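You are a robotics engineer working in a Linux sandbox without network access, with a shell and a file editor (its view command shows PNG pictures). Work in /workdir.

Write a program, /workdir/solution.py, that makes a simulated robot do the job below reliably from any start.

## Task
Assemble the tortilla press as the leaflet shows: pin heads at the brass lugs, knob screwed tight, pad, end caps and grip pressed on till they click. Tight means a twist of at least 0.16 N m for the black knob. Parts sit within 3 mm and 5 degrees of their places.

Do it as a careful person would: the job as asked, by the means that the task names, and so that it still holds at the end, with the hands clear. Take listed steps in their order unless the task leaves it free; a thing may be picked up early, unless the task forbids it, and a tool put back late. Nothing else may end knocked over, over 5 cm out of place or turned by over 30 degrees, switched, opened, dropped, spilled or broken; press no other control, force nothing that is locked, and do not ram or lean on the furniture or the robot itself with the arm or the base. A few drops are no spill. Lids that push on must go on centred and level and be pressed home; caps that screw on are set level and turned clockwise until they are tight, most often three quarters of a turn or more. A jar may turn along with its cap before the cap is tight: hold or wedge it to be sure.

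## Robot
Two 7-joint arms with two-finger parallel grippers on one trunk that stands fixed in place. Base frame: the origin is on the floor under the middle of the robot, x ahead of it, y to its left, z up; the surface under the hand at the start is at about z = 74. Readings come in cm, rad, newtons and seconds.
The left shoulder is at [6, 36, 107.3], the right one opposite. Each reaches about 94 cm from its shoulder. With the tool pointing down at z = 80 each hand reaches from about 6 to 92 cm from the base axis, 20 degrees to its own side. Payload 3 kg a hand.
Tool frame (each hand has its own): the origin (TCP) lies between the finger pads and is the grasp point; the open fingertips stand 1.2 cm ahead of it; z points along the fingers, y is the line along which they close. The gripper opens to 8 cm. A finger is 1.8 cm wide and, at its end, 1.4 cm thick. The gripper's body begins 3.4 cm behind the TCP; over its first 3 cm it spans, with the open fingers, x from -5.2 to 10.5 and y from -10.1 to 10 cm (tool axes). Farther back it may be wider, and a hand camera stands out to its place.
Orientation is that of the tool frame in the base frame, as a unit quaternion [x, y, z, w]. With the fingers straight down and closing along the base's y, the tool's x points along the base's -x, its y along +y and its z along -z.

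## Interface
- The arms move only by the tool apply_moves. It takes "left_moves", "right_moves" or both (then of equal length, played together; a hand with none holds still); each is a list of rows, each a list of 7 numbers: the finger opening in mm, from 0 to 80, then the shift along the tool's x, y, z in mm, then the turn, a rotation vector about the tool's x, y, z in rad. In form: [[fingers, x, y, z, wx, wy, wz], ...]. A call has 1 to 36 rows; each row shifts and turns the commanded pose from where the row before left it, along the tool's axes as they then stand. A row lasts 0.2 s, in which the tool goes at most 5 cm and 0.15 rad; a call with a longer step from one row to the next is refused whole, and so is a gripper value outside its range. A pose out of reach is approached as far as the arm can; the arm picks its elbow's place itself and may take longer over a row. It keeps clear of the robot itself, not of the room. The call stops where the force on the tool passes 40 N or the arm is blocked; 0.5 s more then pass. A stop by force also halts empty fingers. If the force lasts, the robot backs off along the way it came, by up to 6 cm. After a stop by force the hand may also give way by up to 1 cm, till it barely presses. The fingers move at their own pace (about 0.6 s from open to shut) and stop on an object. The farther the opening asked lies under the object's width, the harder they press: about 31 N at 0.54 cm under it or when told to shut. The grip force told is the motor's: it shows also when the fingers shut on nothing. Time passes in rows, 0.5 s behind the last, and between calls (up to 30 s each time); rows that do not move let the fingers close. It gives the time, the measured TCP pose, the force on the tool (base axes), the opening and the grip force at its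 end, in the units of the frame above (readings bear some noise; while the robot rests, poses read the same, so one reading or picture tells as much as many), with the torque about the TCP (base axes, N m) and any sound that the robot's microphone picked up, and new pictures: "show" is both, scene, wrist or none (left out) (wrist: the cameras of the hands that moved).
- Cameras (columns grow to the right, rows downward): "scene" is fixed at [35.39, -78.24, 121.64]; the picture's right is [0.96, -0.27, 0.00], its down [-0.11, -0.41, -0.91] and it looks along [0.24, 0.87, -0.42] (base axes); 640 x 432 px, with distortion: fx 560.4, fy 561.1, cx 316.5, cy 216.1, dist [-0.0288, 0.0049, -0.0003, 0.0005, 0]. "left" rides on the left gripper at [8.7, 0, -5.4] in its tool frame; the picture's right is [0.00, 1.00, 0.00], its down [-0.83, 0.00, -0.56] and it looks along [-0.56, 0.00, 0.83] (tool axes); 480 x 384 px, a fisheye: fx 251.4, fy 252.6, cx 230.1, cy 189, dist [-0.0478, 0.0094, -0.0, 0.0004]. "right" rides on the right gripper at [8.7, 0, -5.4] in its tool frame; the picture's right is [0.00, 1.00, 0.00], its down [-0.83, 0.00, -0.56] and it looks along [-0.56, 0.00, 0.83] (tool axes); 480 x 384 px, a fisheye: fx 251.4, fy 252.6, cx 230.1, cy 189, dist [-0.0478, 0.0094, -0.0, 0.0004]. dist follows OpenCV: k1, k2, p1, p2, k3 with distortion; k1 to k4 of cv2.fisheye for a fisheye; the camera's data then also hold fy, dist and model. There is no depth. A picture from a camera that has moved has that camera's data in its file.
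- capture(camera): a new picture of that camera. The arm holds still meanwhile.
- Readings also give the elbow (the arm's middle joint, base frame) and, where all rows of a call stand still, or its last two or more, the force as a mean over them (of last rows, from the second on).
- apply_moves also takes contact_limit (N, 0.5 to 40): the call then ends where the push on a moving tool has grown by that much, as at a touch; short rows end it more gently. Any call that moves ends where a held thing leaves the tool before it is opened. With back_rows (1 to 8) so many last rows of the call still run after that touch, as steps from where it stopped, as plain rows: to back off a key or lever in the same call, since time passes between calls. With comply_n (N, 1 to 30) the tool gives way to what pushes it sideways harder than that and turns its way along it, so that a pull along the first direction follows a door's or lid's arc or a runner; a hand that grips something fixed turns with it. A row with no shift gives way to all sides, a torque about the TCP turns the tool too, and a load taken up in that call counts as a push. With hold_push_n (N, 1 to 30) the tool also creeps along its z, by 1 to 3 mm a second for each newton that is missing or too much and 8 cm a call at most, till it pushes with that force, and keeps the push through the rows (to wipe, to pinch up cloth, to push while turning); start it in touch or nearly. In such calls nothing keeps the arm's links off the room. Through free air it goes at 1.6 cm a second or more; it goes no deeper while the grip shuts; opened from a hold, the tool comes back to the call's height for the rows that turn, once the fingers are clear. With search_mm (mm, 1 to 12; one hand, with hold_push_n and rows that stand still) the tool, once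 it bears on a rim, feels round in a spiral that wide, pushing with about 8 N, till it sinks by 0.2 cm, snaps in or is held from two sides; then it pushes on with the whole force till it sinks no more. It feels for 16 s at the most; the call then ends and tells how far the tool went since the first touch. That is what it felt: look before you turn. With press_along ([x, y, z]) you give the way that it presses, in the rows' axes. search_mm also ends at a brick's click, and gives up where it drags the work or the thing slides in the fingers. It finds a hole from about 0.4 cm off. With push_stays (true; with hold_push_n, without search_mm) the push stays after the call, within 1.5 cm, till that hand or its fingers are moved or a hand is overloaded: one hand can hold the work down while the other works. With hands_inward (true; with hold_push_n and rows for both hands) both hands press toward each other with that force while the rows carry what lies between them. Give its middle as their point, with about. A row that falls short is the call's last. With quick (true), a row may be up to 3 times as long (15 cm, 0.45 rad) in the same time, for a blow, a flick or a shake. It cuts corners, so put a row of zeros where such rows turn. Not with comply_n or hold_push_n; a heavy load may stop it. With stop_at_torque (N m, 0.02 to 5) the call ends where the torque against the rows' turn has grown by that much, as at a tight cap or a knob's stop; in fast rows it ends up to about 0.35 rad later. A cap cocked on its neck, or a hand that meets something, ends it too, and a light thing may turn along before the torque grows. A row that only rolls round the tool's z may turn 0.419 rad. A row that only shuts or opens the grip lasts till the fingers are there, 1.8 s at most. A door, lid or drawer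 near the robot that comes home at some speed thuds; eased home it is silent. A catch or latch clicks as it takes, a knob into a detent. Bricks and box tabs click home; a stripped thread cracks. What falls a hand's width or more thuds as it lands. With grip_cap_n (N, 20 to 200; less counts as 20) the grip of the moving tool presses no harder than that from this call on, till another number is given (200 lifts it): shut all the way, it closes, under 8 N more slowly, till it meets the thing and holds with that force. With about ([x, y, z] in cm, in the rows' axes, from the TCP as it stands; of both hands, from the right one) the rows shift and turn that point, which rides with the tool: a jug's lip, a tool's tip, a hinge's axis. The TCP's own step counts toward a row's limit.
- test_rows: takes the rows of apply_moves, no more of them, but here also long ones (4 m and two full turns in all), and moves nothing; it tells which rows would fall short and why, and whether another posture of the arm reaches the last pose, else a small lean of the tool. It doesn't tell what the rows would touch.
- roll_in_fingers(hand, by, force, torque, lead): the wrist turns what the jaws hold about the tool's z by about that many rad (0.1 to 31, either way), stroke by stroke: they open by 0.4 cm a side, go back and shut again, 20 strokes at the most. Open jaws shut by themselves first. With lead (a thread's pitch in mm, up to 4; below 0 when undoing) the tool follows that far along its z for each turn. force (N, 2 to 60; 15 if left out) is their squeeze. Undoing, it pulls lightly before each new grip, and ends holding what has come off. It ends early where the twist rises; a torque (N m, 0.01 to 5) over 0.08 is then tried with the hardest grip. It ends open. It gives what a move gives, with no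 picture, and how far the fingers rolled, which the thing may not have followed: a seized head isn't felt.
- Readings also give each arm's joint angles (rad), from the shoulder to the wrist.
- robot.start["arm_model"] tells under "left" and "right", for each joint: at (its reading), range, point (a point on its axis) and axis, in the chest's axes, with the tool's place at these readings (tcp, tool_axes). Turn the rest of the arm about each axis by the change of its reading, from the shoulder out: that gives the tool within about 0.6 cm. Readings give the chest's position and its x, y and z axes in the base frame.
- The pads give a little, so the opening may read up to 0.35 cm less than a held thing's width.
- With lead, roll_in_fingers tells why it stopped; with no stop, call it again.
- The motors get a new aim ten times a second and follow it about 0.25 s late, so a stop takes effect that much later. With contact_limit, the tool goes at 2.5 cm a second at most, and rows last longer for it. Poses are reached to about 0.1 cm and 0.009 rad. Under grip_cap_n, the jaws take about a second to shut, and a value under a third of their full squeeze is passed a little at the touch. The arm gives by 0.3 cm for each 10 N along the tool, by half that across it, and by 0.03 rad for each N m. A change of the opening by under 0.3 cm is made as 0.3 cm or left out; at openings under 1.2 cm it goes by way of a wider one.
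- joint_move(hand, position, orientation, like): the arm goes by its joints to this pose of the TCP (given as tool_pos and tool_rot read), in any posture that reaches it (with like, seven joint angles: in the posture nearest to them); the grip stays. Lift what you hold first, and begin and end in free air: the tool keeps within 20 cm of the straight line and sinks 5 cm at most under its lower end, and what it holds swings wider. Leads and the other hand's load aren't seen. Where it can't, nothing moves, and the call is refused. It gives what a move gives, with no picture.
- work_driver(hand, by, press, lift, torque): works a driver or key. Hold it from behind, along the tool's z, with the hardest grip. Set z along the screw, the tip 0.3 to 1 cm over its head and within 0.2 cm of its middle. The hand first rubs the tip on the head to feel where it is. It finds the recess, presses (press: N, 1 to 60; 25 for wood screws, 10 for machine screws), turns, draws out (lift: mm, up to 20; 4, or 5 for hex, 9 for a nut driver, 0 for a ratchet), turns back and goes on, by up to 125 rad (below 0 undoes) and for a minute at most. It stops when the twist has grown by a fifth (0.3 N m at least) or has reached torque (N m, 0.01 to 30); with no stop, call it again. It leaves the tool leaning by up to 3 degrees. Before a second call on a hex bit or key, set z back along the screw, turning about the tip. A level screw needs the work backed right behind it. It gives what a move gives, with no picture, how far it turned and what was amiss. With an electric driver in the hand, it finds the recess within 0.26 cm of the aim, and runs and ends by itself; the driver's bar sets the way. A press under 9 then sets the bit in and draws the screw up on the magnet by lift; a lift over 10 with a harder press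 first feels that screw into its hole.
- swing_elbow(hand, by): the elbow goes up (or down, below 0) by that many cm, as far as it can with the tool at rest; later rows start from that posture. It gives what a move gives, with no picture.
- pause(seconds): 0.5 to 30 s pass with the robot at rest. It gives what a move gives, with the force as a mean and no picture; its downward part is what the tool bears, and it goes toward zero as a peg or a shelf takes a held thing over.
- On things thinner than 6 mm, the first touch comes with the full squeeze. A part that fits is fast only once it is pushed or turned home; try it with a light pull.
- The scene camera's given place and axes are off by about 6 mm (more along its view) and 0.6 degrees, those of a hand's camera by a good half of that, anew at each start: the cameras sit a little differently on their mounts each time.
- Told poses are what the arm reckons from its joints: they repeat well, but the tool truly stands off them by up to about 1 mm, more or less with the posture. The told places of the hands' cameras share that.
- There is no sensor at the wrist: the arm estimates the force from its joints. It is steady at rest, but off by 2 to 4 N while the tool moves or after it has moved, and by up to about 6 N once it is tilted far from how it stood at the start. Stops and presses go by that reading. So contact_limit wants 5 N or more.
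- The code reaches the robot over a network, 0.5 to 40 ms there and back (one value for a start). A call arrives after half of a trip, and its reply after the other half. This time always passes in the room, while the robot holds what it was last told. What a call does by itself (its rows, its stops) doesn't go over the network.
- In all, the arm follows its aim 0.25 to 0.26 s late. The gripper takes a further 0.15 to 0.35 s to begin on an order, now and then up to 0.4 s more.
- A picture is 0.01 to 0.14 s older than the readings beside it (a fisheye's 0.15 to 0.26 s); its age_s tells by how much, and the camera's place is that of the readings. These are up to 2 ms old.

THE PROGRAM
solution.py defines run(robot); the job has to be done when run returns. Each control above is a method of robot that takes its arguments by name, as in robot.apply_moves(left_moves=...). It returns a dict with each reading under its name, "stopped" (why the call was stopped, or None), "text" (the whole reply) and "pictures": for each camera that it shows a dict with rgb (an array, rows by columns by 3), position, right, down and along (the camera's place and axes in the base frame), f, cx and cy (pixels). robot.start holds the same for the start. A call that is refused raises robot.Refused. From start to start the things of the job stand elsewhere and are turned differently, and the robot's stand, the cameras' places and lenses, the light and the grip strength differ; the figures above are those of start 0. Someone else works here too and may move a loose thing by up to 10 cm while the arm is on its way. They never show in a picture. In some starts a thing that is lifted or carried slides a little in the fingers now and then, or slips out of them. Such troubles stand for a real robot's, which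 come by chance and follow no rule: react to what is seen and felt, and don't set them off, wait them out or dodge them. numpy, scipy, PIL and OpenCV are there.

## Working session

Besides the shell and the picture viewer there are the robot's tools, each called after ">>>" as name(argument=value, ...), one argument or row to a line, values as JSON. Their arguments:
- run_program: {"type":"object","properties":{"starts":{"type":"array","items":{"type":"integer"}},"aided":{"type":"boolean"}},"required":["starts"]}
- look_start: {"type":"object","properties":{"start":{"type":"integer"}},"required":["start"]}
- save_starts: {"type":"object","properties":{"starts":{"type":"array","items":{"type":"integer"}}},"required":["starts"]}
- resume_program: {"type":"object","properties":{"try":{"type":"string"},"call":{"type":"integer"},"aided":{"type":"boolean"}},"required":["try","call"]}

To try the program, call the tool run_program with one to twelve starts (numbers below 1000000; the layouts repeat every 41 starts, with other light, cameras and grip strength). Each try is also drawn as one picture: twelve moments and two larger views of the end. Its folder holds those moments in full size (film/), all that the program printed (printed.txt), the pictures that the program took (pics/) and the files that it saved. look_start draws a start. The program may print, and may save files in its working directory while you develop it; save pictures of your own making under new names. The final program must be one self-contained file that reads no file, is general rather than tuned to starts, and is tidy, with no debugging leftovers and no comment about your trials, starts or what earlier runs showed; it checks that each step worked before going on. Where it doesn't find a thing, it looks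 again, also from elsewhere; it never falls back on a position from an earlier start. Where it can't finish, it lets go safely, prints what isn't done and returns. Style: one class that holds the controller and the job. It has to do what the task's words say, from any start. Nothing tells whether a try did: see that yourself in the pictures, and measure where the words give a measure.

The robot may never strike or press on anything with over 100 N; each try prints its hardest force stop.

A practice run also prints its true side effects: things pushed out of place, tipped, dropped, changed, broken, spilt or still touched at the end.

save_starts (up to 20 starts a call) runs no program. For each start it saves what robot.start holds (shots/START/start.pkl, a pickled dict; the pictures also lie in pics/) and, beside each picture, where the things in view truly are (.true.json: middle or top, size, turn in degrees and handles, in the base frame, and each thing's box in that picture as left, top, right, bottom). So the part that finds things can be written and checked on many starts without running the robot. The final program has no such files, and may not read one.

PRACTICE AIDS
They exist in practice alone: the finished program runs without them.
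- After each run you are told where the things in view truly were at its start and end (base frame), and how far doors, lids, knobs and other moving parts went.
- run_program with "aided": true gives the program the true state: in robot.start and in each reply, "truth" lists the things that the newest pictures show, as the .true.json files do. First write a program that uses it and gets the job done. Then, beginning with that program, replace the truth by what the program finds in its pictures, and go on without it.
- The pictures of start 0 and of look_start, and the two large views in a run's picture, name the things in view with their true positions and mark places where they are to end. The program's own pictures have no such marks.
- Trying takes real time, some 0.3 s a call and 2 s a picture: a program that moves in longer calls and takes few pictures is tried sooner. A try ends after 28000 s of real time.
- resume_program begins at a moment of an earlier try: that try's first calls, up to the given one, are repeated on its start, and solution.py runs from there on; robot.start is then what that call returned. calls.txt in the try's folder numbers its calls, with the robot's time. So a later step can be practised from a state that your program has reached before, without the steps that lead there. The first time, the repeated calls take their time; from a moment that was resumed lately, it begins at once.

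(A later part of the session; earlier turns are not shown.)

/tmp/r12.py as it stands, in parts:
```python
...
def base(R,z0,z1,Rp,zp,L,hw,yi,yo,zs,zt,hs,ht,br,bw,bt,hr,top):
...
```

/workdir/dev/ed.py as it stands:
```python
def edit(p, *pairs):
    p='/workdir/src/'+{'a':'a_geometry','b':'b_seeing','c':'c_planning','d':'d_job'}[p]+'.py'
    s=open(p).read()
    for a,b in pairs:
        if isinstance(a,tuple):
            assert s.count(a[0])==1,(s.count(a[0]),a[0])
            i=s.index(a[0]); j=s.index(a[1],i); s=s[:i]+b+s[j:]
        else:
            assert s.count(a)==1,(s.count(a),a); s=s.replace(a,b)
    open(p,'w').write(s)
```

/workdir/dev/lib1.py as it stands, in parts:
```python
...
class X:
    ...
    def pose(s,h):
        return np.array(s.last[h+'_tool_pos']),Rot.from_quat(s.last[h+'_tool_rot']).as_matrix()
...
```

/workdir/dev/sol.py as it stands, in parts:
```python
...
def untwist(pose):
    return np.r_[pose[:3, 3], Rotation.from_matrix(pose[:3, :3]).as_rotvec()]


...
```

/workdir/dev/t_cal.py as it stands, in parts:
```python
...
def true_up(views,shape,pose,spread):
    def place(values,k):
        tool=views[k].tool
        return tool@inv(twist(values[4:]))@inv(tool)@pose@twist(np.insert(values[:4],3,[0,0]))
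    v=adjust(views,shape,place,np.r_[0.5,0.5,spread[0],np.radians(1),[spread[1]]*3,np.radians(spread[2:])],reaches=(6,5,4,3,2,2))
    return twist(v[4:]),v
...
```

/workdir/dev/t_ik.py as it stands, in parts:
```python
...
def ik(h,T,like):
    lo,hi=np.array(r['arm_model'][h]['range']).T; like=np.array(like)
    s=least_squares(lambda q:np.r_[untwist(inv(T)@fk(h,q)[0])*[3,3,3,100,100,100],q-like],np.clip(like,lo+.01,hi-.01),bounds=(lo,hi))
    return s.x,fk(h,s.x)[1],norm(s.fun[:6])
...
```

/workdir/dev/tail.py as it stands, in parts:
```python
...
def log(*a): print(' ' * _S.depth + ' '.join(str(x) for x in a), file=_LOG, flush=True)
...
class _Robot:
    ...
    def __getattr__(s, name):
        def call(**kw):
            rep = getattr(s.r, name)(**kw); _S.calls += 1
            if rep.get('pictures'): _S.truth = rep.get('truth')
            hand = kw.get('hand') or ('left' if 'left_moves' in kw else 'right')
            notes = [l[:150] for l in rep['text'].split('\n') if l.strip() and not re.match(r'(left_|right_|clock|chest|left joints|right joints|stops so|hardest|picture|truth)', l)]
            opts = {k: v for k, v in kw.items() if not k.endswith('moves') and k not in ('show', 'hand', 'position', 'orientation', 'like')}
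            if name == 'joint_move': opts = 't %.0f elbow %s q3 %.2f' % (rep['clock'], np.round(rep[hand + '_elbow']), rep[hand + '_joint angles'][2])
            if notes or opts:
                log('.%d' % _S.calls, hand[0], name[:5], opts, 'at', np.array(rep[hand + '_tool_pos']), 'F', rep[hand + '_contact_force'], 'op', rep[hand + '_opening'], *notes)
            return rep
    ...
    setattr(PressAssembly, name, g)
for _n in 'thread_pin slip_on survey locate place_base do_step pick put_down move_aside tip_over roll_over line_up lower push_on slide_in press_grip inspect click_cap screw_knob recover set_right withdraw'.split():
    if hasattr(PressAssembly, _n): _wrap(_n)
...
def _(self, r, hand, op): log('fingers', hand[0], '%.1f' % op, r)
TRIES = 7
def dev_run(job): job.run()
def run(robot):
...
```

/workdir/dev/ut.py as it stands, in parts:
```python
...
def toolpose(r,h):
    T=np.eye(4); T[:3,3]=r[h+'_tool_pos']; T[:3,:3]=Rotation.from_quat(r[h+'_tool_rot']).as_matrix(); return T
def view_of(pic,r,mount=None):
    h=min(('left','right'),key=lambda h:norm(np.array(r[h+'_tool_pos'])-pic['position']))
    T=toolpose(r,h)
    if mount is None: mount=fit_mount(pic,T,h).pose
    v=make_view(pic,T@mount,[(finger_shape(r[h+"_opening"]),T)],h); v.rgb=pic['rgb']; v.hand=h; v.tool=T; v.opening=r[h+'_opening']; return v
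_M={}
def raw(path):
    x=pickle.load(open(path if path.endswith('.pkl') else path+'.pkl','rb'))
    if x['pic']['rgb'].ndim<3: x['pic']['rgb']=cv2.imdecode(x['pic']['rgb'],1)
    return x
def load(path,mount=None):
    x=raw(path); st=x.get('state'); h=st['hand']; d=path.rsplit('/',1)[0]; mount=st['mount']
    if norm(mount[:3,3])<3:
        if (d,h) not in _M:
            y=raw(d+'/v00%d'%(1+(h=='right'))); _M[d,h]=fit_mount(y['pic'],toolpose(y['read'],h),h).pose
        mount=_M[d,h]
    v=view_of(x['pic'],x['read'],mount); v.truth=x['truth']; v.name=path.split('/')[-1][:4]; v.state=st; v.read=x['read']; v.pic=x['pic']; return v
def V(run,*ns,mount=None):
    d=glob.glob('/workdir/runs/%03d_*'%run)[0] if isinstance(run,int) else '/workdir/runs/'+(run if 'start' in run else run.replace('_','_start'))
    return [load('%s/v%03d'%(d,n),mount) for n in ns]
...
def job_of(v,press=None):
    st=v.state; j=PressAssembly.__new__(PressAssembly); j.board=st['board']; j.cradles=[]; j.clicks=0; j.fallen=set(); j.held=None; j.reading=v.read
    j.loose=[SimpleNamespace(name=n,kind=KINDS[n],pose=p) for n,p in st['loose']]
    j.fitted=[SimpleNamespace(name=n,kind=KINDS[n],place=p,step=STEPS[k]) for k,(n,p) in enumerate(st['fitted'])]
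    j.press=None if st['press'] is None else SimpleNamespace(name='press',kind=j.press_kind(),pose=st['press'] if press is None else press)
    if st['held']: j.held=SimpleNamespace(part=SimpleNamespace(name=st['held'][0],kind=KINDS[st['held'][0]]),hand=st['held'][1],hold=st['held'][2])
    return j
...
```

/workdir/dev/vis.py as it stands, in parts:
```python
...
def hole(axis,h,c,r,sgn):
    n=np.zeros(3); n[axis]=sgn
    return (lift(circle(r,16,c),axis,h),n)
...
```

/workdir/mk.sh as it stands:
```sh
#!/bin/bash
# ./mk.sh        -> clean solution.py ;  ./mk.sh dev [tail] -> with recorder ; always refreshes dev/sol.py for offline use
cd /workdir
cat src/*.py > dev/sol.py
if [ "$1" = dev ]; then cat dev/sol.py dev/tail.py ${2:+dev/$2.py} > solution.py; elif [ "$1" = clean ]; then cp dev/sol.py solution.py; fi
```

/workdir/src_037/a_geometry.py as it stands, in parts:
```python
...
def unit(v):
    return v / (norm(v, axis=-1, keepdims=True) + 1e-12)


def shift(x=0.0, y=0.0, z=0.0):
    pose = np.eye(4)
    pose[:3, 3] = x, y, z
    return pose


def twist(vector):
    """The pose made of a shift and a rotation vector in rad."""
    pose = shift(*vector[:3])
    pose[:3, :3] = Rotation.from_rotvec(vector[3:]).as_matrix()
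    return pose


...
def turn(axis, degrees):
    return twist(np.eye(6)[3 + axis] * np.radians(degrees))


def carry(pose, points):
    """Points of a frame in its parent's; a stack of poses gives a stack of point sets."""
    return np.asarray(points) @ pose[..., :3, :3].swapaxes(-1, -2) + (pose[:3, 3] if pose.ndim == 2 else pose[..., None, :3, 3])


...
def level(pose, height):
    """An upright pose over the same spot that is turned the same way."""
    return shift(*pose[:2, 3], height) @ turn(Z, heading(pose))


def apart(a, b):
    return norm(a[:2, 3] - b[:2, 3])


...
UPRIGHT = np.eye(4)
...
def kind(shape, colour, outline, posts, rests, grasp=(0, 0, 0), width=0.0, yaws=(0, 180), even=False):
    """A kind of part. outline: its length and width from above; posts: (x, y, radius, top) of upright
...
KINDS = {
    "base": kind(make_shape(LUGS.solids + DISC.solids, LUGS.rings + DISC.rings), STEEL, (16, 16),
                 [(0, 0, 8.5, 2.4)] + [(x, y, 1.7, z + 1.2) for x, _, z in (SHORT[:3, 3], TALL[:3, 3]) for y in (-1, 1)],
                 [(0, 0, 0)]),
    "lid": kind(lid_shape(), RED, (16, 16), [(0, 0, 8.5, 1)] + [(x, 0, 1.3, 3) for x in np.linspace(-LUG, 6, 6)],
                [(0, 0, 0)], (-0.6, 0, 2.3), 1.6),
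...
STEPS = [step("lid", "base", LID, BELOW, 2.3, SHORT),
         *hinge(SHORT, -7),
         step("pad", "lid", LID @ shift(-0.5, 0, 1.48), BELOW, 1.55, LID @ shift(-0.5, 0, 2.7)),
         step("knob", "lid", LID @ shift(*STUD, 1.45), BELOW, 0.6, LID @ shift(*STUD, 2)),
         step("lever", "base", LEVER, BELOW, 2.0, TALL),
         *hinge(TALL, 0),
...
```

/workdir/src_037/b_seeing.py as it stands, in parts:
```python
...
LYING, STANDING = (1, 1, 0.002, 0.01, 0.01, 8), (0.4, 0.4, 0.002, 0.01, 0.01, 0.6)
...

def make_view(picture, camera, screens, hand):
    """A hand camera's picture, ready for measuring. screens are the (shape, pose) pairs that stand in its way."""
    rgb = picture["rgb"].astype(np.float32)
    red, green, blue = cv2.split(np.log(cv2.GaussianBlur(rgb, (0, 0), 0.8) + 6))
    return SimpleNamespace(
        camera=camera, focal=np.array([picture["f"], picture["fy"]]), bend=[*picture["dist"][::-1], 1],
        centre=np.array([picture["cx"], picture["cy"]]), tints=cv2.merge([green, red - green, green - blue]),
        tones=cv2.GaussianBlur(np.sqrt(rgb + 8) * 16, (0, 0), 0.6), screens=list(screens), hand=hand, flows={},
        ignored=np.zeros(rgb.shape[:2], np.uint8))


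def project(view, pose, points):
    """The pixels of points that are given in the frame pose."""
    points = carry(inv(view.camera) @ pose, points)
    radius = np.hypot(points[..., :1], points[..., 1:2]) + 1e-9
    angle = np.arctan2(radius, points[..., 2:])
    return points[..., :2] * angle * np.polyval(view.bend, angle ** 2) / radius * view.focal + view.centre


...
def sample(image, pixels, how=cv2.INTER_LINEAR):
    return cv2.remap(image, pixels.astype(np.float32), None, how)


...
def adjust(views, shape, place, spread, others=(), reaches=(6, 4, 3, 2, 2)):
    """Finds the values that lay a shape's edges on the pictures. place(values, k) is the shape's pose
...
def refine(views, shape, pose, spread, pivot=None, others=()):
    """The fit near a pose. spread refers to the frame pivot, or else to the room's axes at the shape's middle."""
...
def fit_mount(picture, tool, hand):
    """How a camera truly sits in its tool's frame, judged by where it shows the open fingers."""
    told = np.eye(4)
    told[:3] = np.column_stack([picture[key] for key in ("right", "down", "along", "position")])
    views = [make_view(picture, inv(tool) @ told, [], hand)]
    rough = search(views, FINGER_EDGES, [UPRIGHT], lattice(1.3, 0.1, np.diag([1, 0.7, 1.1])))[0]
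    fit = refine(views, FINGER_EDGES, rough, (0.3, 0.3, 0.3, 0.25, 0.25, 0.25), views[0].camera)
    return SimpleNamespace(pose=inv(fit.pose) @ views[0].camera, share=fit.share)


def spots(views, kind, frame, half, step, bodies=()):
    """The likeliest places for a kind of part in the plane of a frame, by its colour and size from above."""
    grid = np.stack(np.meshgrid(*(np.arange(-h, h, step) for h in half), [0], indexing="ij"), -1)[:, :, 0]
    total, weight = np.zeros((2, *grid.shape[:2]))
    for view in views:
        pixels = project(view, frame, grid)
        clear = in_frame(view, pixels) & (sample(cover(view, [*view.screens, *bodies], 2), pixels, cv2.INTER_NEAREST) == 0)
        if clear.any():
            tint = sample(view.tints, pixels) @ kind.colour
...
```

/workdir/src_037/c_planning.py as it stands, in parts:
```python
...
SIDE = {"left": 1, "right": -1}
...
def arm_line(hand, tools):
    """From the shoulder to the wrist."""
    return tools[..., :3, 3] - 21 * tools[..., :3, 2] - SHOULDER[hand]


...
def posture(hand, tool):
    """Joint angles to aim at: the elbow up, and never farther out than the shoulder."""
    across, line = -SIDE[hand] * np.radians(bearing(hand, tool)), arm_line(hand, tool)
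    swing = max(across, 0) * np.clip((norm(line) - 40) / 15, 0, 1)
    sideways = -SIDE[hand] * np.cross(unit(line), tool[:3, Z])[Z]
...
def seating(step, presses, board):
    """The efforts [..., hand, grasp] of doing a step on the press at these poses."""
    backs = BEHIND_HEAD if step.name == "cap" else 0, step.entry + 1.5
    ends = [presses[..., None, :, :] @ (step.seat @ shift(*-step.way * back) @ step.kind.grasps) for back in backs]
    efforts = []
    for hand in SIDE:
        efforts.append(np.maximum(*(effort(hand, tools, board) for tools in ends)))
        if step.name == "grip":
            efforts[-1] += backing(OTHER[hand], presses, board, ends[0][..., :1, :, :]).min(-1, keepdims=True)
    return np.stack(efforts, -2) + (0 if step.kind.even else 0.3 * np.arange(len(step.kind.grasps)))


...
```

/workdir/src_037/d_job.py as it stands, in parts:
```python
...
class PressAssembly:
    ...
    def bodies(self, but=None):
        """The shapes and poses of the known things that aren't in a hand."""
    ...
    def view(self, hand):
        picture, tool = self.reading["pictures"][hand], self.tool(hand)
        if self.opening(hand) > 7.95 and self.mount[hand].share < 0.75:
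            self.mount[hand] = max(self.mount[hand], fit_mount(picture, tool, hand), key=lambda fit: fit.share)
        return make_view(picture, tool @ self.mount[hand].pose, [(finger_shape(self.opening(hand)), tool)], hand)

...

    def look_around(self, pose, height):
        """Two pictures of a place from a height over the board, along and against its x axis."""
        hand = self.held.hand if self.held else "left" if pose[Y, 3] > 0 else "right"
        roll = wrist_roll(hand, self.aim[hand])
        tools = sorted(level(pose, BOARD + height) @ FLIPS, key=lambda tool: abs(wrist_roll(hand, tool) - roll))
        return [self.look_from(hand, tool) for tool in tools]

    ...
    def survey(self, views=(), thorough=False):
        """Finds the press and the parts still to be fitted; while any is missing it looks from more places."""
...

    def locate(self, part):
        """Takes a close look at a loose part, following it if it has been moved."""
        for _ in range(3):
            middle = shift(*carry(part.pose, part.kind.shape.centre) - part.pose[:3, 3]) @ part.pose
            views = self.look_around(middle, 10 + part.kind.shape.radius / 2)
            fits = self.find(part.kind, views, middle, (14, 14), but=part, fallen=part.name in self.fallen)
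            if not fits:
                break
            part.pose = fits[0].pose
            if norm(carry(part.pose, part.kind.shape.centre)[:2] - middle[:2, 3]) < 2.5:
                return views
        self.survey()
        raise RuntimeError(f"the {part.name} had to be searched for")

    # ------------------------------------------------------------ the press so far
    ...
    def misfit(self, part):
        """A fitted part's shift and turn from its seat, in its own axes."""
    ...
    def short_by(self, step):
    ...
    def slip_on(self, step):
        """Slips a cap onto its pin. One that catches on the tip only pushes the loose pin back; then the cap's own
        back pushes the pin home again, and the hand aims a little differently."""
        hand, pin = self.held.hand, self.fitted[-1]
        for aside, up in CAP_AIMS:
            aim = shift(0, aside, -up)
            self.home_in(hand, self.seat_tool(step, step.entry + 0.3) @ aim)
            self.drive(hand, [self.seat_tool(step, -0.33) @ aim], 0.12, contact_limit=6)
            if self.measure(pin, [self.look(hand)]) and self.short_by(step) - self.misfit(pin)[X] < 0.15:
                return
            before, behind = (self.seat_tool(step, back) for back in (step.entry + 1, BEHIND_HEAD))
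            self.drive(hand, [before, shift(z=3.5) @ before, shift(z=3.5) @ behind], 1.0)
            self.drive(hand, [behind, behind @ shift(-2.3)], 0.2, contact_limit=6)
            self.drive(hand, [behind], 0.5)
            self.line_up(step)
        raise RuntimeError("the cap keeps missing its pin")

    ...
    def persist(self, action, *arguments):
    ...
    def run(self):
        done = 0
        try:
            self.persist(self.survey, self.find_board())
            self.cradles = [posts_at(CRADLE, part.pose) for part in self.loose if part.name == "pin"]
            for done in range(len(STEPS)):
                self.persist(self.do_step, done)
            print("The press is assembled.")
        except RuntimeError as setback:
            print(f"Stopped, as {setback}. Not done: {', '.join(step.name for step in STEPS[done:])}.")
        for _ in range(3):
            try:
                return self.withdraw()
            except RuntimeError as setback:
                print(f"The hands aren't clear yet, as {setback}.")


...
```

```bash
cd /workdir && ./py - <<'EOF'
from ed import edit
edit('b',
('''def make_view(picture, camera, screens, hand):''','''def make_view(picture, tool, mount, screens, hand):'''),
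("        camera=camera, focal=","        tool=tool, camera=tool @ mount, focal="),
("make_view(picture, inv(tool) @ told, [], hand)","make_view(picture, UPRIGHT, inv(tool) @ told, [], hand)"),
('''def spots(views''','''def true_up(views, shape, pose):
    """The slight move of a camera on its tool that makes its views of a thing from opposite sides agree."""
    def place(values, k):
        return views[k].tool @ inv(twist(values[:6])) @ inv(views[k].tool) @ pose @ twist(values[6:])
    spread = np.r_[0.015, 0.015, 0.015, np.radians([0.2, 0.4, 0.2]), STANDING[:3], np.radians(STANDING[3:])]
    return twist(adjust(views, shape, place, spread, reaches=(6, 5, 4, 3, 2, 2))[:6])


def hole_ahead(views, shape, pose, others):
    """The pose of a cap or the grip, or that pose turned end for end if the other end looks more like a hole."""
    rim, facing = shape.rings[0]
    disc = np.array([rim * (1, size, size) for size in (0.3, 0.55, 0.8, 1.05)])
    contrasts = [[], []]
    for view in views:
        fitted = refine([view], shape, pose, LYING, others=others).pose
        for seen, way in zip(contrasts, (fitted, fitted @ turn(Z, 180))):
            if unit(carry(inv(way), view.camera[:3, 3]) - rim.mean(0)) @ facing > 0.2:
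                seen.append(sample(view.tints, project(view, way, disc))[..., 0].std())
    return pose @ turn(Z, 180) if all(contrasts) and max(contrasts[1]) > 1.4 * max(contrasts[0]) else pose


def spots(views'''))
edit('d',
("make_view(picture, tool @ self.mount[hand].pose, [","make_view(picture, tool, self.mount[hand].pose, ["),
('''    def look_around(self, pose, height):
        """Two pictures of a place from a height over the board, along and against its x axis."""
        hand = self.held.hand if self.held else "left" if pose[Y, 3] > 0 else "right"
''','''    def look_around(self, pose, height, hand=None):
        """Two pictures of a place from a height over the board, along and against its x axis."""
        hand = hand or (self.held.hand if self.held else "left" if pose[Y, 3] > 0 else "right")
'''),
('''    def locate(self, part):''','''    def locate(self, part, hand=None):'''),
("self.look_around(middle, 10 + part.kind.shape.radius / 2)","self.look_around(middle, 10 + part.kind.shape.radius / 2, hand)"),
('''            if norm(carry(part.pose, part.kind.shape.centre)[:2] - middle[:2, 3]) < 2.5:
                return views
        self.survey()
        raise RuntimeError(f"the {part.name} had to be searched for")
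''','''            if part.name in ("cap", "grip"):
                part.pose = hole_ahead(views, part.kind.shape, part.pose, self.bodies(part))
            askew = not part.kind.even and abs(part.pose[:3, X] @ level(middle, 0)[:3, Y]) > 0.6
            if norm(carry(part.pose, part.kind.shape.centre)[:2] - middle[:2, 3]) < 2.5 and not askew:
                return views
        self.survey()
        raise RuntimeError(f"the {part.name} had to be searched for")

    def calibrate(self, hand):
        """Settles how a camera sits on its hand, by the base."""
        views, mount = self.locate(self.press, hand), self.mount[hand].pose
        for view in views:
            view.camera = view.tool @ mount
        self.mount[hand] = SimpleNamespace(pose=true_up(views, self.press.kind.shape, self.press.pose) @ mount, share=1.0)
'''),
("""            for done in range(len(STEPS)):
""","""            for hand in SIDE:
                self.persist(self.calibrate, hand)
            for done in range(len(STEPS)):
"""),
("self.short_by(step) - self.misfit(pin)[X] < 0.15","self.short_by(step) - self.misfit(pin)[X] < 0.075"),
('''        raise RuntimeError("the cap keeps missing its pin")''','''        self.held.sure = False
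        raise RuntimeError("the cap keeps missing its pin")'''))
EOF
sed -i 's/v=make_view(pic,T@mount,/v=make_view(pic,T,mount,/' dev/ut.py; ./mk.sh lib
cat > dev/t_hole.py <<'EOF'
from ut import *
import re
from multiprocessing import Pool
def one(a):
    d,name,n,xyz,h=a
    vs=V(d,n-1,n); j=job_of(vs[1]); K=KINDS[name]; shape=K.shape; pose=shift(*xyz)@turn(Z,h)
    part=min([p for p in j.loose if p.name==name],key=lambda p:apart(p.pose,pose)); others=j.bodies(part)
    rim, facing = shape.rings[0]
    disc = np.array([rim * (1, size, size) for size in (0.3, 0.55, 0.8, 1.05)])
    C = [[], []]
    for view in vs:
        fitted = refine([view], shape, pose, LYING, others=others).pose
        for seen, way in zip(C, (fitted, fitted @ turn(Z, 180))):
            if unit(carry(inv(way), view.camera[:3, 3]) - rim.mean(0)) @ facing > 0.2:
                seen.append(sample(view.tints, project(view, way, disc))[..., 0].std())
    return d,name,n,[max(c) if c else -1 for c in C]
A=[]
for d in sorted(glob.glob('/workdir/runs/'+sys.argv[1])):
    L=open(d+'/log.txt').read().split('\n')
    for i,l in enumerate(L):
        m=re.match(r'\s*find (cap|grip) v(\d+) \| share \S+ at \[(.*?)\] h (\S+) up 1.00',l)
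        if m and '> locate' in L[i-1]: A.append((d.split('/')[-1],m.group(1),int(m.group(2)),[float(x) for x in m.group(3).split()],float(m.group(4))))
with Pool(2) as p: R=p.map(one,A)
for name in ('cap','grip'):
    r=np.array([x[3] for x in R if x[1]==name and min(x[3])>0]); print(name,len(r),'ratio pct',np.percentile(r[:,0]/r[:,1],[0,2,5,10,50,90]),'hole',np.percentile(r[:,0],[5,50]),'plain',np.percentile(r[:,1],[50,95]))
for x in R:
    if min(x[3])<0 or x[3][0]<2*x[3][1]: print(x[:3],np.array(x[3]))
EOF
time ./py dev/t_hole.py "03[3567]*"
```

```text
Traceback (most recent call last):
  File "/workdir/dev/t_hole.py", line 25, in <module>
    r=np.array([x[3] for x in R if x[1]==name and min(x[3])>0]); print(name,len(r),'ratio pct',np.percentile(r[:,0]/r[:,1],[0,2,5,10,50,90]),'hole',np.percentile(r[:,0],[5,50]),'plain',np.percentile(r[:,1],[50,95]))
                                                                                                             ~^^^^^
IndexError: too many indices for array: array is 1-dimensional, but 2 were indexed

real	0m0.261s
user	0m0.392s
sys	0m0.044s
```

```bash
cd /workdir && for r in 25 29 30; do n=$(./lg 037_$r | grep -n "SETBACK" | head -1 | cut -d: -f1); echo == $r; ./lg 037_$r $((n-6)) $((n)) 150;  ./lg 037_$r $n 9999 150 | grep -m2 "find [^p]\|find p[ai]"; done; echo == 32; for n in $(./lg 037_32 | grep -n "SETBACK" | cut -d: -f1); do ./lg 037_32 $((n-4)) $n 260; done; echo == 34;  ./lg 037_34 298 326 200; echo == 26; n=$(./lg 037_26 | grep -n "SETBACK the cap has" | head -1 | cut -d: -f1); ./lg 037_26 $((n-7)) $n 170;  n=$(./lg 037_26 | grep -n "SETBACK the pad" | head -1 | cut -d: -f1); ./lg 037_26 $((n-12)) $((n+1)) 330
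```

```text
== 25
 > locate lid @63
 find lid v013 | share 0.47 at [75. 32.86 75.4 ] h 27 up 1.00 err [ 0.05 -0.03 -0. ] dyaw 0.4 tilt 0
 > pick left lid @71
 track lid v014 share 0.53 err [ 0.02 -0.08 -0. ] dyaw -0.2 tilt 0
 .75 l cl9 at [74.44 32.55 77.66] F [-0.2, 0.7, 0.8] op 3.1
 fingers l 0.0 0.0
 !! SETBACK the fingers didn't close on the part
 find lid v018 | share 0.50 at [67.14 29.23 75.4 ] h 27 up 1.00 err [-0. -0.07 -0. ] dyaw -0.5 tilt 0
 find lid v020 | share 0.51 at [67.14 29.26 75.4 ] h 28 up 1.00 err [ 0. -0.05 -0. ] dyaw -0.0 tilt 0
== 29
 > locate pad @176
 find pad v036 | share 0.67 at [43.44 16.99 75.4 ] h 26 up 1.00 err [-0.06 -0.01 0. ] dyaw -179.7 tilt 0
 > pick right pad @187
 track pad v037 share 0.78 err [-0.16 0.06 0. ] dyaw 178.9 tilt 0
 .196 r cl9 at [43.36 17.04 77.04] F [1.5, -1.0, 1.8] op 3.69
 fingers r 0.0 0.0
 !! SETBACK the fingers didn't close on the part
 find pad v041 | share 0.64 at [49.25 16.36 75.4 ] h -155 up 1.00 err [-0.05 0.06 0. ] dyaw 0.6 tilt 0
 find pad v043 | share 0.73 at [49.28 16.33 75.4 ] h 25 up 1.00 err [-0.02 0.03 -0. ] dyaw -178.9 tilt 0
== 30
 find cap v011 | share 0.59 at [59.39 -9.14 76.2 ] h -82 up 1.00 err [-0.11 0.05 0. ] dyaw 97.3 tilt 90 | share 0.56 at [ 65.5 -14.44 76.2 ] h -82 up 
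 > locate lid @54
 find lid v013 | share 0.55 at [63.72 38.62 75.4 ] h 77 up 1.00 err [-0.01 0.14 -0. ] dyaw 0.5 tilt 0
 > pick left lid @65
 track lid v014 share 0.64 err [-0.02 -0.1 -0. ] dyaw 0.0 tilt 0
 .71 l cl9 at [63.6 37.83 79.35] F [-0.6, 1.1, 0.8] op 3.1 TOUCH row 6
 !! SETBACK the fingers met something on the way down
 find lid v018 | share 0.56 at [59.5 35.44 75.4 ] h 78 up 1.00 err [ 0.08 -0.15 -0. ] dyaw 0.9 tilt 0
 find lid v020 | share 0.54 at [59.46 35.7 75.4 ] h 78 up 1.00 err [ 0.05 0.11 -0. ] dyaw 1.2 tilt 0
== 32
> do_step 4 knob @302
 > locate knob @302
 find knob v052 | share 0.68 at [34.77 33.63 75.4 ] h 40 up 1.00 err [-0.03 0.03 -0.01] dyaw 121.9 tilt 0
 > pick left knob @310
 !! SETBACK the left arm was held up
 measure lid ['v056', 'v057'] share 0.62 misfit [-0.01 0.09 -0. -0. 0. 0.15] err [ 0.05 -0.01 -0. ] dyaw -0.5 tilt 0
 > locate knob @344
 find knob v059 | share 0.71 at [34.84 33.59 75.4 ] h -100 up 1.00 err [ 0.04 -0.01 -0.02] dyaw -17.8 tilt 0
 > pick left knob @352
 !! SETBACK the left arm was held up
== 34
> do_step 5 lever @570
 > place_base @570
 > locate lever @570
 find lever v104 | share 0.61 at [ 57.27 -23.91 76.2 ] h -1 up 1.00 err [-0.03 -0.01 -0. ] dyaw 0.0 tilt 90
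 > pick right lever @581
 track lever v105 share 0.71 err [-0.09 0.02 -0. ] dyaw 0.3 tilt 90
 home_in r [-0.06 0.07 -0.09 -0.11 0.34 0.53]
 .591 r cl9 at [ 60.13 -23.96 76.7 ] F [-0.7, -0.6, 2.3] op 3.14
 fingers r 0.0 1.57
 > line_up lever @593
 !! SETBACK the robot refused a move
> recover @595
 > locate press @595
 hold v106 share 0.81 [-0.08 -0. -0.03 0.01 0.07 0.28] err [-0.09 -0.01 -0.07] dyaw 0.1 tilt 90
 hold v107 share 0.76 [-0.08 -0. -0.05 0.02 0.14 0.17] err [ 0.01 0.06 -0.01] dyaw 0.2 tilt 90
 find press v107 | share 0.49 at [48.17 12.39 75.4 ] h 42 up 1.00 err [-0.03 -0.11 0. ] dyaw 0.6 tilt 0
 measure lid ['v106', 'v107'] share 0.56 misfit [-0.04 -0.02 -0. -0. 0. -0.1 ] err [-0.1 -0.01 -0. ] dyaw 0.4 tilt 0
 press ['v106', 'v107'] share 0.54 at [48.16 12.43] 41.5 err [-0.04 -0.07 0. ] dyaw 0.5 tilt 0
> do_step 5 lever @603
 > line_up lever @603
 !! SETBACK the robot refused a move
> recover @605
 > locate press @605
 hold v108 share 0.77 [-0.08 0. -0.04 0.02 0.11 0.08] err [ 0.06 0.03 -0.03] dyaw -0.2 tilt 89
 hold v109 share 0.80 [-0.08 -0. -0.03 0.03 0.04 0.17] err [-0.02 -0.01 -0.01] dyaw 0.3 tilt 90
 find press v109 | share 0.48 at [48.18 12.39 75.4 ] h 41 up 1.00 err [-0.02 -0.11 0. ] dyaw 0.3 tilt 0
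 !! SETBACK the press isn't where it was
> do_step 5 lever @611
 > line_up lever @611
== 26
 fingers l 0.0 1.74
 > line_up cap @249
 hold v045 share 0.30 [-0.02 0. 0.06 0. 0.01 0. ] err [ 0.07 -0.06 0.2 ] dyaw -4.9 tilt 94
 press v045 share 0.66 at [56.17 4.86] -139.9 err [-0.03 0.06 0. ] dyaw -0.9 tilt 0
 .255 l cl9 at [67.99 7.04 79.94] F [0.3, 0.2, -0.2] op 1.54
 hold v046 share 0.28 [-0.02 0. 0.06 0. 0.01 0. ] err [0.04 0.03 0.18] dyaw -7.2 tilt 94
 press ['v045', 'v046'] share 0.61 at [56.18 4.94] -139.7 err [-0.02 0.14 0.01] dyaw -0.7 tilt 0
 !! SETBACK the cap has shifted in the fingers
 fingers r 0.0 2.21
 > line_up pad @356
 hold v067 share 0.71 [-0.05 0.01 0.01 -0.04 0.69 0.03] err [0.07 0.01 0.07] dyaw 179.3 tilt 0
 measure lid v067 share 0.68 misfit [ 0.05 -0. -0. -0. 0. -0.13] err [ 0.09 -0.02 0. ] dyaw -1.0 tilt 0
 press v067 share 0.58 at [56.27 4.84] -139.9 err [ 0.07 -0.06 0.01] dyaw -0.9 tilt 0
 .362 r cl9 at [56.56 5.08 83.73] F [-1.1, 0.9, -0.1] op 2.21
 hold v068 share 0.79 [-0.05 0.01 0.01 0.01 -0.37 0.04] err [ 0.09 0.03 -0. ] dyaw 179.8 tilt 1
 measure lid ['v067', 'v068'] share 0.66 misfit [ 0.04 -0. -0. -0. 0. -0.18] err [ 0.09 -0.01 -0. ] dyaw -1.1 tilt 0
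 press ['v067', 'v068'] share 0.60 at [56.26 4.83] -139.9 err [ 0.06 -0.07 0.01] dyaw -0.9 tilt 0
 > push_on pad @365
 .366 r apply {'hold_push_n': 28, 'search_mm': 3} at [56.68 4.89 81.18] F [-1.6, 0.9, 1.2] op 2.21 the right tool went since the first touch: [0.03, -0.28, 0.01] stopped in row 3 (right hand): it sank and bears again, or is held from two sides; the commanded pose is now the measured one
 short_by 0.19
 !! SETBACK the pad didn't go home
> recover @368
```

```bash
cd /workdir && sed -i "s/if m and '> locate' in L\[i-1\]/if m and any('> locate' in x for x in L[max(0,i-4):i])/" dev/t_hole.py && ./py dev/t_hole.py "03[3567]*"; grep -B5 "SETBACK the left arm" runs/037_start32/log.txt | cut -c1-330; grep -n -B3 -A12 "line_up lever @611" runs/037_start34/log.txt | cut -c1-200; ls runs/037_start34 | grep -v "^v"; grep -i -m3 "refus" runs/037_start34/calls.txt runs/037_start34/printed.txt | cut -c1-400; sed -n '594,597p' runs/037_start34/calls.txt | cut -c1-400
```

```text
cap 111 ratio pct [ 0.08  2.71  3.9   4.8   8.64 13.49] hole [0.2  0.28] plain [0.03 0.06]
grip 61 ratio pct [ 3.57  3.92  4.64  4.96  7.02 10.3 ] hole [0.15 0.22] plain [0.03 0.05]
('033_start20', 'grip', 110) [-1.    0.03]
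('033_start36', 'cap', 41) [-1.    0.09]
('033_start4', 'grip', 141) [-1.    0.04]
('033_start4', 'grip', 157) [-1.    0.03]
('035_start11', 'grip', 113) [-1.    0.07]
('035_start15', 'grip', 102) [ 0.21 -1.  ]
('036_start12', 'cap', 41) [-1 -1]
('036_start12', 'cap', 57) [ 0.35 -1.  ]
('036_start12', 'grip', 234) [-1.    0.26]
('036_start12', 'grip', 242) [-1.    0.33]
('036_start12', 'grip', 246) [ 0.09 -1.  ]
('036_start12', 'grip', 250) [-1.    0.38]
('036_start12', 'grip', 254) [ 0.11 -1.  ]
('036_start12', 'grip', 258) [ 0.23 -1.  ]
('036_start12', 'grip', 262) [-1.   0.1]
('036_start18', 'cap', 57) [-1 -1]
('036_start19', 'cap', 57) [-1 -1]
('036_start21', 'grip', 268) [-1.    0.02]
('037_start31', 'cap', 61) [0.03 0.26]
('037_start31', 'cap', 170) [ 0.31 -1.  ]
('037_start31', 'cap', 176) [0.03 0.43]
('037_start34', 'cap', 49) [ 0. -1.]
  .304 l joint t 578 elbow [  6.  28. 139.] q3 0.89 at [39.89 33.19 88.53] F [1.8, -1.1, -0.3] op 8.0
  .308 l joint t 585 elbow [  6.  31. 140.] q3 0.64 at [39.88 33.06 88.54] F [0.3, 0.7, 1.6] op 8.0
  find knob v052 | share 0.68 at [34.77 33.63 75.4 ] h 40 up 1.00 err [-0.03  0.03 -0.01] dyaw 121.9 tilt 0
 > pick left knob @310
  .312 l joint t 594 elbow [  1.  48. 137.] q3 -0.85 at [35.4  34.01 89.28] F [-0.5, 0.2, 0.3] op 4.71 the left forearm leant on something, up to 14 N stopped (left hand): the arm was blocked (forearm on something outside); the commanded pose is now the measured one
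  !! SETBACK the left arm was held up
--
  .346 l joint t 655 elbow [  7.  41. 140.] q3 -0.65 at [39.88 33.2  88.51] F [0.7, -0.3, 0.2] op 8.0
  .350 l joint t 662 elbow [  6.  29. 139.] q3 0.81 at [39.87 33.23 88.46] F [0.3, -0.6, 0.4] op 8.0
  find knob v059 | share 0.71 at [34.84 33.59 75.4 ] h -100 up 1.00 err [ 0.04 -0.01 -0.02] dyaw -17.8 tilt 0
 > pick left knob @352
  .354 l joint t 672 elbow [  2.  47. 138.] q3 -0.83 at [34.82 33.91 88.33] F [0.0, -1.2, 0.9] op 4.71 the left forearm leant on something, up to 56 N stopped (left hand): the arm was blocked (forearm on something outside); the commanded pose is now the measured one
  !! SETBACK the left arm was held up
438-  find press v109 | share 0.48 at [48.18 12.39 75.4 ] h 41 up 1.00 err [-0.02 -0.11  0.  ] dyaw 0.3 tilt 0
439- !! SETBACK the press isn't where it was
440-> do_step 5 lever @611
441: > line_up lever @611
442-  hold v110 share 0.79 [-0.08 -0.01 -0.02  0.02  0.    0.14] err [-0.05 -0.03 -0.04] dyaw 0.3 tilt 90
443-  press ['v110'] share 0.61 at [48.23 12.48] 41.4 err [ 0.03 -0.02  0.  ] dyaw 0.4 tilt 0
444-  .615 r apply {'contact_limit': 9} at [50.41 14.48 85.68] F [-2.0, 0.5, -0.5] op 1.57
445-  hold v111 share 0.80 [-0.08 -0.01 -0.03  0.03  0.06  0.14] err [-0.08 -0.06 -0.02] dyaw 0.3 tilt 90
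446-  press ['v110', 'v111'] share 0.62 at [48.23 12.47] 41.4 err [ 0.03 -0.03  0.  ] dyaw 0.4 tilt 0
447- > lower lever @619
448-  .621 r apply {'contact_limit': 7} at [50.45 14.42 82.45] F [0.8, 0.9, 5.2] op 1.57
449-  short_by -0.08
450- short_by -0.08
451- fingers r 2.3 2.27
452- .623 r apply {'contact_limit': 7} at [50.44 14.39 85.6 ] F [-0.6, 0.4, -1.6] op 2.27
453- > inspect lever @623
calls.txt
film
film.png
log.txt
pics
printed.txt
solution.py
runs/037_start34/printed.txt:setbacks: ["the cap isn't on its seat", "the cap isn't on its seat", 'the cap had to be searched for', 'the robot refused a move', 'the robot refused a move', "the press isn't where it was", 'the cap had to be searched for', 'the cap had to be searched for', 'the cap had to be searched for', 'the cap is nowhere to be seen', 'the cap had to be searched for', 'the cap ha
594 1244.6 s apply_moves
595 1245.3 s apply_moves
596 1246.1 s apply_moves
597 1248.6 s joint_move
```

```bash
cd /workdir && cat dev/t_ik.py; ./py - <<'EOF'
import pickle,numpy as np
r=pickle.load(open('/workdir/shots/0/start.pkl','rb'))
for h in ('left',):
    m=r['arm_model'][h]
    print(type(m), m.keys() if isinstance(m,dict) else '')
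    print(m)
print(r['left_joint angles'],r['left_elbow'])
EOF
grep -h "l joint t" runs/03[57]_*/log.txt | sed 's/.*elbow \[\(.*\)\] q3 \([-0-9.]*\) at \[\([^]]*\)\].*/\1 \2 \3/' | awk '$2>=41' | sort -k2 -n -r | head -30
```

```text
from ut import *
from scipy.optimize import least_squares
r=pickle.load(open('shots/0/start.pkl','rb'))
def fk(h,q):
    m=r['arm_model'][h]; T=np.eye(4); out=[]
    for a,p,ax,x in zip(m['at'],m['point'],m['axis'],q):
        out.append(carry(T,p)); T=T@shift(*p)@twist(np.r_[0,0,0,np.array(ax)*(x-a)])@shift(*-np.array(p))
    E=np.eye(4); E[:3,:3]=np.array(m['tool_axes']).T; E[:3,3]=m['tcp']
    return shift(z=107.3)@T@E, out[3]+[0,0,107.3]
def ik(h,T,like):
    lo,hi=np.array(r['arm_model'][h]['range']).T; like=np.array(like)
    s=least_squares(lambda q:np.r_[untwist(inv(T)@fk(h,q)[0])*[3,3,3,100,100,100],q-like],np.clip(like,lo+.01,hi-.01),bounds=(lo,hi))
    return s.x,fk(h,s.x)[1],norm(s.fun[:6])
if __name__=='__main__':
  for h in SIDE:
    for x,y in ((53,18),(70,0),(42,10),(55,40)):
        o=[]
        for lean in (-40,-20,0,20,40):
            b=bearing(h,shift(x,y*SIDE[h],88)@DOWN); T=shift(x,y*SIDE[h],88)@turn(Z,b)@turn(X,lean)@turn(Z,-45*SIDE[h])@DOWN
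            q,e,res=ik(h,T,posture(h,T)); o.append('y%3.0f q5%5.2f d7%5.2f%s'%(e[1]*SIDE[h],q[4],q[6]-posture(h,T)[6],'!' if res>.3 else ''))
        print(h[0],x,y,' | '.join(o))
<class 'dict'> dict_keys(['at', 'range', 'point', 'axis', 'slides', 'tcp', 'tool_axes'])
{'at': [0.29566, 0.17, 0.05515, 1.93487, -0.01082, 1.03707, 0.35605], 'range': [[-2.86234, 2.86234], [-1.72788, 1.72788], [-2.86234, 2.86234], [0.10472, 3.03687], [-2.86234, 2.86234], [-0.57596, 3.12414], [-3.64774, 2.07694]], 'point': [[6.0, 36.0, 0.0], [6.0, 36.0, 0.0], [11.12, 34.44, 31.14], [18.75, 31.64, 29.75], [53.7, 18.75, 17.31], [53.7, 18.75, 17.31], [61.95, 15.69, 6.61]], 'axis': [[0.0, 0.0, -1.0], [0.2914, 0.9566, 0.0], [-0.1619, 0.0493, -0.9856], [0.343, 0.9393, -0.0093], [-0.807, 0.2998, 0.5089], [0.3482, 0.9374, 0.0], [0.0001, 0.0, 1.0]], 'slides': [False, False, False, False, False, False, False], 'tcp': [61.95, 15.69, -3.39], 'tool_axes': [[-1.0, -0.0004, 0.0001], [-0.0004, 1.0, 0.0], [-0.0001, 0.0, -1.0]]}
[0.295, 0.169, 0.056, 1.936, -0.01, 1.037, 0.356] [18.7, 31.59, 137.1]
  1.  48. 137. -0.85 35.4  34.01 89.28
  2.  47. 138. -0.83 34.82 33.91 88.33
  6.  45. 139. -0.94 39.92 37.44 88.44
  5.  45. 139. -0.87 38.74 37.51 88.55
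 36.  43. 119. 0.31 67.22 39.47 88.52
  8.  43. 139. -0.78 39.84 32.28 88.47
  7.  43. 139. -0.78 39.83 32.29 88.47
  7.  43. 139. -0.78 39.79 32.02 88.5 
  8.  42. 139. -0.71 39.6  30.47 88.52
  7.  42. 139. -0.74 39.75 32.05 88.5 
  8.  41. 140. -0.68 41.19 36.67 88.52
  8.  41. 140. -0.64 41.17 36.78 88.5 
  7.  41. 140. -0.65 39.88 33.2  88.51
```

```bash
cd /workdir && cat > dev/t_tmp.py <<'EOF'
from ut import *
from scipy.optimize import least_squares
exec(open('dev/t_ik.py').read().split("if __name__")[0])
for n in (51,52,58,59):
    x=raw('runs/037_start32/v%03d'%n); rd=x['read']; T=toolpose(rd,'left'); like=posture('left',T)
    q,e,res=ik('left',T,like); got=np.array(rd['left_joint angles'])
    print(n,'like',np.array(like),'\n  got',got,rd['left_elbow'],'d %.2f'%norm(got-like),'\n  nearest',q,e,'d %.2f'%norm(q-like))
# spread of q3 about the wish, by distance
import collections
rows=[]
for d in glob.glob('runs/037_start*'):
    for f in sorted(glob.glob(d+'/v*.pkl'))[2::3]:
        x=pickle.load(open(f,'rb')); h=x['state']['hand']; rd=x['read']; T=toolpose(rd,h); like=np.array(posture(h,T))
        if T[2,2]<-.97: rows.append((norm(arm_line(h,T)),*(np.array(rd[h+'_joint angles'])-like),SIDE[h]*rd[h+'_elbow'][1]))
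rows=np.array(rows)
for a in range(30,80,6):
    r_=rows[(rows[:,0]>=a)&(rows[:,0]<a+6)]
    if len(r_): print(a,len(r_),'mean',r_[:,1:8].mean(0),'sd q3 %.2f'%r_[:,3].std(),'elbow max',r_[:,8].max())
EOF
./py dev/t_tmp.py
```

```text
51 like [ 0.    0.    0.09  2.   -0.    0.6  -1.66] 
  got [-0.74 -0.23  0.94  2.9   0.46  0.42 -1.98] [8.69, 29.39, 139.19] d 1.58 
  nearest [ 0.01 -0.15  0.08  2.92  0.03  0.38 -1.68] [  9.38  35.29 139.78] d 0.96
52 like [0.   0.   0.08 2.   0.   0.6  1.48] 
  got [-0.5  -0.18  0.66  2.91  0.3   0.39  1.27] [9.02, 31.91, 139.61] d 1.27 
  nearest [ 0.01 -0.15  0.08  2.92  0.04  0.38  1.46] [  9.35  35.3  139.78] d 0.96
58 like [ 0.    0.    0.08  2.    0.    0.6  -2.37] 
  got [ 0.69 -0.18 -0.68  2.91 -0.3   0.4  -2.16] [9.7, 39.71, 139.5] d 1.44 
  nearest [ 0.01 -0.15  0.08  2.91  0.03  0.38 -2.39] [  9.39  35.32 139.78] d 0.95
59 like [0.   0.   0.08 2.   0.01 0.6  0.77] 
  got [-0.67 -0.21  0.85  2.9   0.42  0.41  0.49] [8.8, 30.31, 139.3] d 1.48 
  nearest [ 0.02 -0.15  0.07  2.92  0.04  0.38  0.75] [  9.32  35.33 139.78] d 0.96
30 8 mean [-0.15 -0.25  0.21  0.89  0.26 -0.17 -0.18] sd q3 0.83 elbow max 40.31
36 13 mean [-0.06 -0.03  0.07  0.78  0.01 -0.2  -0.01] sd q3 0.49 elbow max 39.01
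42 42 mean [ 0.15  0.08 -0.15  0.55 -0.   -0.09  0.  ] sd q3 0.20 elbow max 36.6
48 100 mean [ 0.1   0.18 -0.1   0.37 -0.01 -0.01  0.  ] sd q3 0.16 elbow max 37.4
54 151 mean [-0.02  0.3   0.02  0.16 -0.01  0.09  0.01] sd q3 0.13 elbow max 37.2
60 120 mean [-0.03  0.48  0.03 -0.09 -0.02  0.16  0.01] sd q3 0.14 elbow max 39.9
66 61 mean [-0.02  0.69  0.03 -0.37 -0.03  0.23  0.01] sd q3 0.09 elbow max 36.99
72 16 mean [-0.    0.86  0.   -0.64 -0.    0.35  0.  ] sd q3 0.06 elbow max 27.1
78 1 mean [ 0.05  1.1  -0.1  -0.99  0.11  0.56 -0.04] sd q3 0.00 elbow max 13.7
```

```bash
cd /workdir && ./py - <<'EOF'
from ed import edit
edit('c',
('''    """Joint angles to aim at: the elbow up, and never farther out than the shoulder."""''',
 '''    """Joint angles to aim at: the elbow up, and never farther out than the shoulder. Close by, the upper arm leans
    back, and then it has to lean inward too."""'''),
("""    swing = max(across, 0) * np.clip((norm(line) - 40) / 15, 0, 1)
""","""    far, near = np.clip([(norm(line) - 40) / 15, (39 - norm(line)) / 4], 0, 1)
    swing = far * max(across, 0) - near * max(0.7 - across, 0)
"""))
EOF
python3 - <<'EOF'
import re
p='/workdir/dev/tail.py'; s=open(p).read()
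s=s.replace("rep = getattr(s.r, name)(**kw); _S.calls += 1","""try: rep = getattr(s.r, name)(**kw)
            except s.Refused as e: log('REFUSED', name, kw.get('position'), kw.get('like'), str(e)[:300]); _S.calls += 1; raise
            _S.calls += 1""").replace("TRIES = 7\n","TRIES = 9\n").replace("'thread_pin slip_on","'calibrate thread_pin slip_on")
s=s.replace("def dev_run(job)","""_true_up = true_up
def true_up(*a):
    r = _true_up(*a); log('true_up', untwist(r) * np.repeat([1, 57.3], 3)); return r
def dev_run(job)""")
open(p,'w').write(s)
EOF
./mk.sh lib; python3 -m pyflakes dev/sol.py 2>&1 | head; awk 'length>120{c++} END{print c, NR}' dev/sol.py; awk 'length>120{print FILENAME":"FNR": "$0}' src/*.py | cut -c5-
```

```text
python3.13: No module named pyflakes
37 1554
a_geometry.py:47:     return np.asarray(points) @ pose[..., :3, :3].swapaxes(-1, -2) + (pose[:3, 3] if pose.ndim == 2 else pose[..., None, :3, 3])
a_geometry.py:124:         length=(length / count)[of], stress=np.where(length > 15, 0.25, 1)[of], front=front[of], back=back[of], owner=owner[of],
a_geometry.py:125:         crease=(((front * back).sum(1) < 0.8) | (owner < 0))[of], planes=planes, solids=solids, rings=rings, corners=start,
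a_geometry.py:136:             enters, leaves = np.where(rate < 0, crossing, 0).max(1, initial=0), np.where(rate > 0, crossing, 1).min(1, initial=1)
a_geometry.py:151: FINGER_EDGES = make_shape([], [(np.array(ends) * [1, side, 1], unit(np.array([1, 0, -1]))) for side in (-1, 1) for ends in (
a_geometry.py:152:     [(0.9, 4.12, 0.89), (0.9, 5.31, 0.89)], [(0.9, 4.91, -0.45), (0.9, 4.91, 0.75)], [(0.9, 5.42, -0.4), (0.9, 5.42, 0.75)],
a_geometry.py:208:                  [(0, 0, 8.5, 2.4)] + [(x, y, 1.7, z + 1.2) for x, _, z in (SHORT[:3, 3], TALL[:3, 3]) for y in (-1, 1)],
a_geometry.py:212:     "pin": kind(make_shape([lathe(X, [(-1.12, 0.78), (-0.98, 0.89), (0, 0.89)]), lathe(X, [(0, 0.35), (5.33, 0.35), (5.77, 0.18)])]),
a_geometry.py:226:     "lever": kind(make_shape([box(-7.4, 11.4, -0.8, 0.8, -0.8, 0.8), lathe(X, [(-11.4, 0.3), (-11, 0.55), (-7.4, 0.55)])],
a_geometry.py:228:                   STEEL, (23, 1.8), [(x, 0, 1.1, 0.8) for x in np.linspace(-10.6, 10.6, 13)], [(0.8, 0, 0), (0.8, 90, 0)],
a_geometry.py:231:                  BROWN, (8.8, 2.8), [(x, 0, 1.5, 1.3) for x in (-3.2, -1.1, 1.1, 3.2)], [(1.3, 0, 0), (4.25, 0, 90), (4.25, 0, -90)],
a_geometry.py:240:     return SimpleNamespace(name=name, kind=KINDS[name], host=host, seat=seat, way=np.array(way), entry=entry, joint=joint)
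b_seeing.py:162:                 slopes = np.array([project(view, shift(*step) @ pose, edge.points) - edge.pixels for step in np.eye(3) / 2])
b_seeing.py:164:                 total += agreement(view, edge.pixels + np.tensordot(moves * 2, slopes, 1), edge.normals, blur) @ edge.weights
b_seeing.py:220:         clear = in_frame(view, pixels) & (sample(cover(view, [*view.screens, *bodies], 2), pixels, cv2.INTER_NEAREST) == 0)
b_seeing.py:237:         zones = [(outside <= 0) & (outside > -2 * band)] + [(outside > 0) & (outside < band) & (sector == k) for k in range(4)]
b_seeing.py:238:         amounts, shares = (np.array([cv2.filter2D(image, -1, zone / zone.sum(), borderType=cv2.BORDER_CONSTANT) for zone in zones])
b_seeing.py:264:                 fits += [refine(views, shape, pose, LYING, others=others) for pose in (way, hunt(views, shape, way, others))]
c_planning.py:12: PIN_PINCHES = [(shift(2.2, 0, 0.75), 0.7, 1.0), (shift(4.2, 0, 0.95), 0.7, 1.2), (shift(2.3, 0, 0.75) @ turn(Z, 90), 6.8, 1.5),
c_planning.py:54:                     + [(0, side * (opening / 2 + out), z, 1.1) for side in (-1, 1) for out, z in ((0.7, 0.1), (2.2, -2.2))]
c_planning.py:117:     return abs(carry(inv(board), point)[X] + 2) < BOARD_HALF[X] + 3 and inset(board, point) > min(kind.shape.radius - 12, 0)
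c_planning.py:169:     cramped = crowding(inv(frames)[..., None, :, :] @ tools, opening, posts) + price(2 * stubbing(tools, opening, board))
c_planning.py:209:         total += np.minimum(pairing(step.kind, take, seat).min((-1, -2)), take.min((-1, -2)) + seat.min((-1, -2)) + handover)
c_planning.py:227:         barred = (room < min(2.0, room.flat[0] - 0.1)) | (footing < np.where(first + second, 1.0, min(1.0, footing.flat[0])))
c_planning.py:230:         totals[standing] = job_effort(poses[standing], board, loose, done) + (bother + 0.08 * (first + pull + second))[standing]
c_planning.py:234:                                           np.maximum.accumulate(efforts[..., :1, :1], 3)), np.maximum.accumulate(efforts, 5))
d_job.py:93:         hang = max(-(np.vstack([load, CAMERA_EDGE]) @ pose[Z, :3]).min() + 8 * (1 + pose[Z, Z]) for pose in (start, goal))
d_job.py:182:             fit = max((settle(nearest, kind, point, ground, others) for ground in grounds), key=lambda fit: fit.evidence)
d_job.py:183:             if fallen and min(elbow_room(np.zeros((1, 4)), shift(*point), self.posts(but)), abs(edge)) < kind.shape.radius:
d_job.py:197:         guesses = [shift(60, 0, BOARD) @ shift(*move) @ turn(Z, yaw) for move in lattice(24, 8) for yaw in range(-8, 9, 2)]
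d_job.py:221:                 fits = self.find(KINDS[name], views, self.board, BOARD_HALF + 10, wanted.count(name), fallen=name in self.fallen)
d_job.py:258:         self.mount[hand] = SimpleNamespace(pose=true_up(views, self.press.kind.shape, self.press.pose) @ mount, share=1.0)
d_job.py:305:             rivals = search(views, shape, drawn, lattice(0.25, 0.05, (seat[:3, :3] * (0.55 + 0.45 * np.abs(way))).T), others)
d_job.py:417:             return taking(leaning, poses, self.board, self.posts(part)).sum(-1) + price(np.abs(np.sin(np.radians(skew))) / 0.5)
d_job.py:425:         """Rolls the lever onto its next face by twisting its round end, which has to stand out over the board's edge."""
d_job.py:500:         over = shift(*joint[:2], max(joint[Z] + 8, BOARD + 12.5)) @ turn(Z, heading(self.seat_tool(step, 0) @ DOWN)) @ DOWN
d_job.py:503:                    key=lambda tool: apart(tool, self.press.pose) - 2 * apart(tool, over) + effort(hand, tool, self.board)
```

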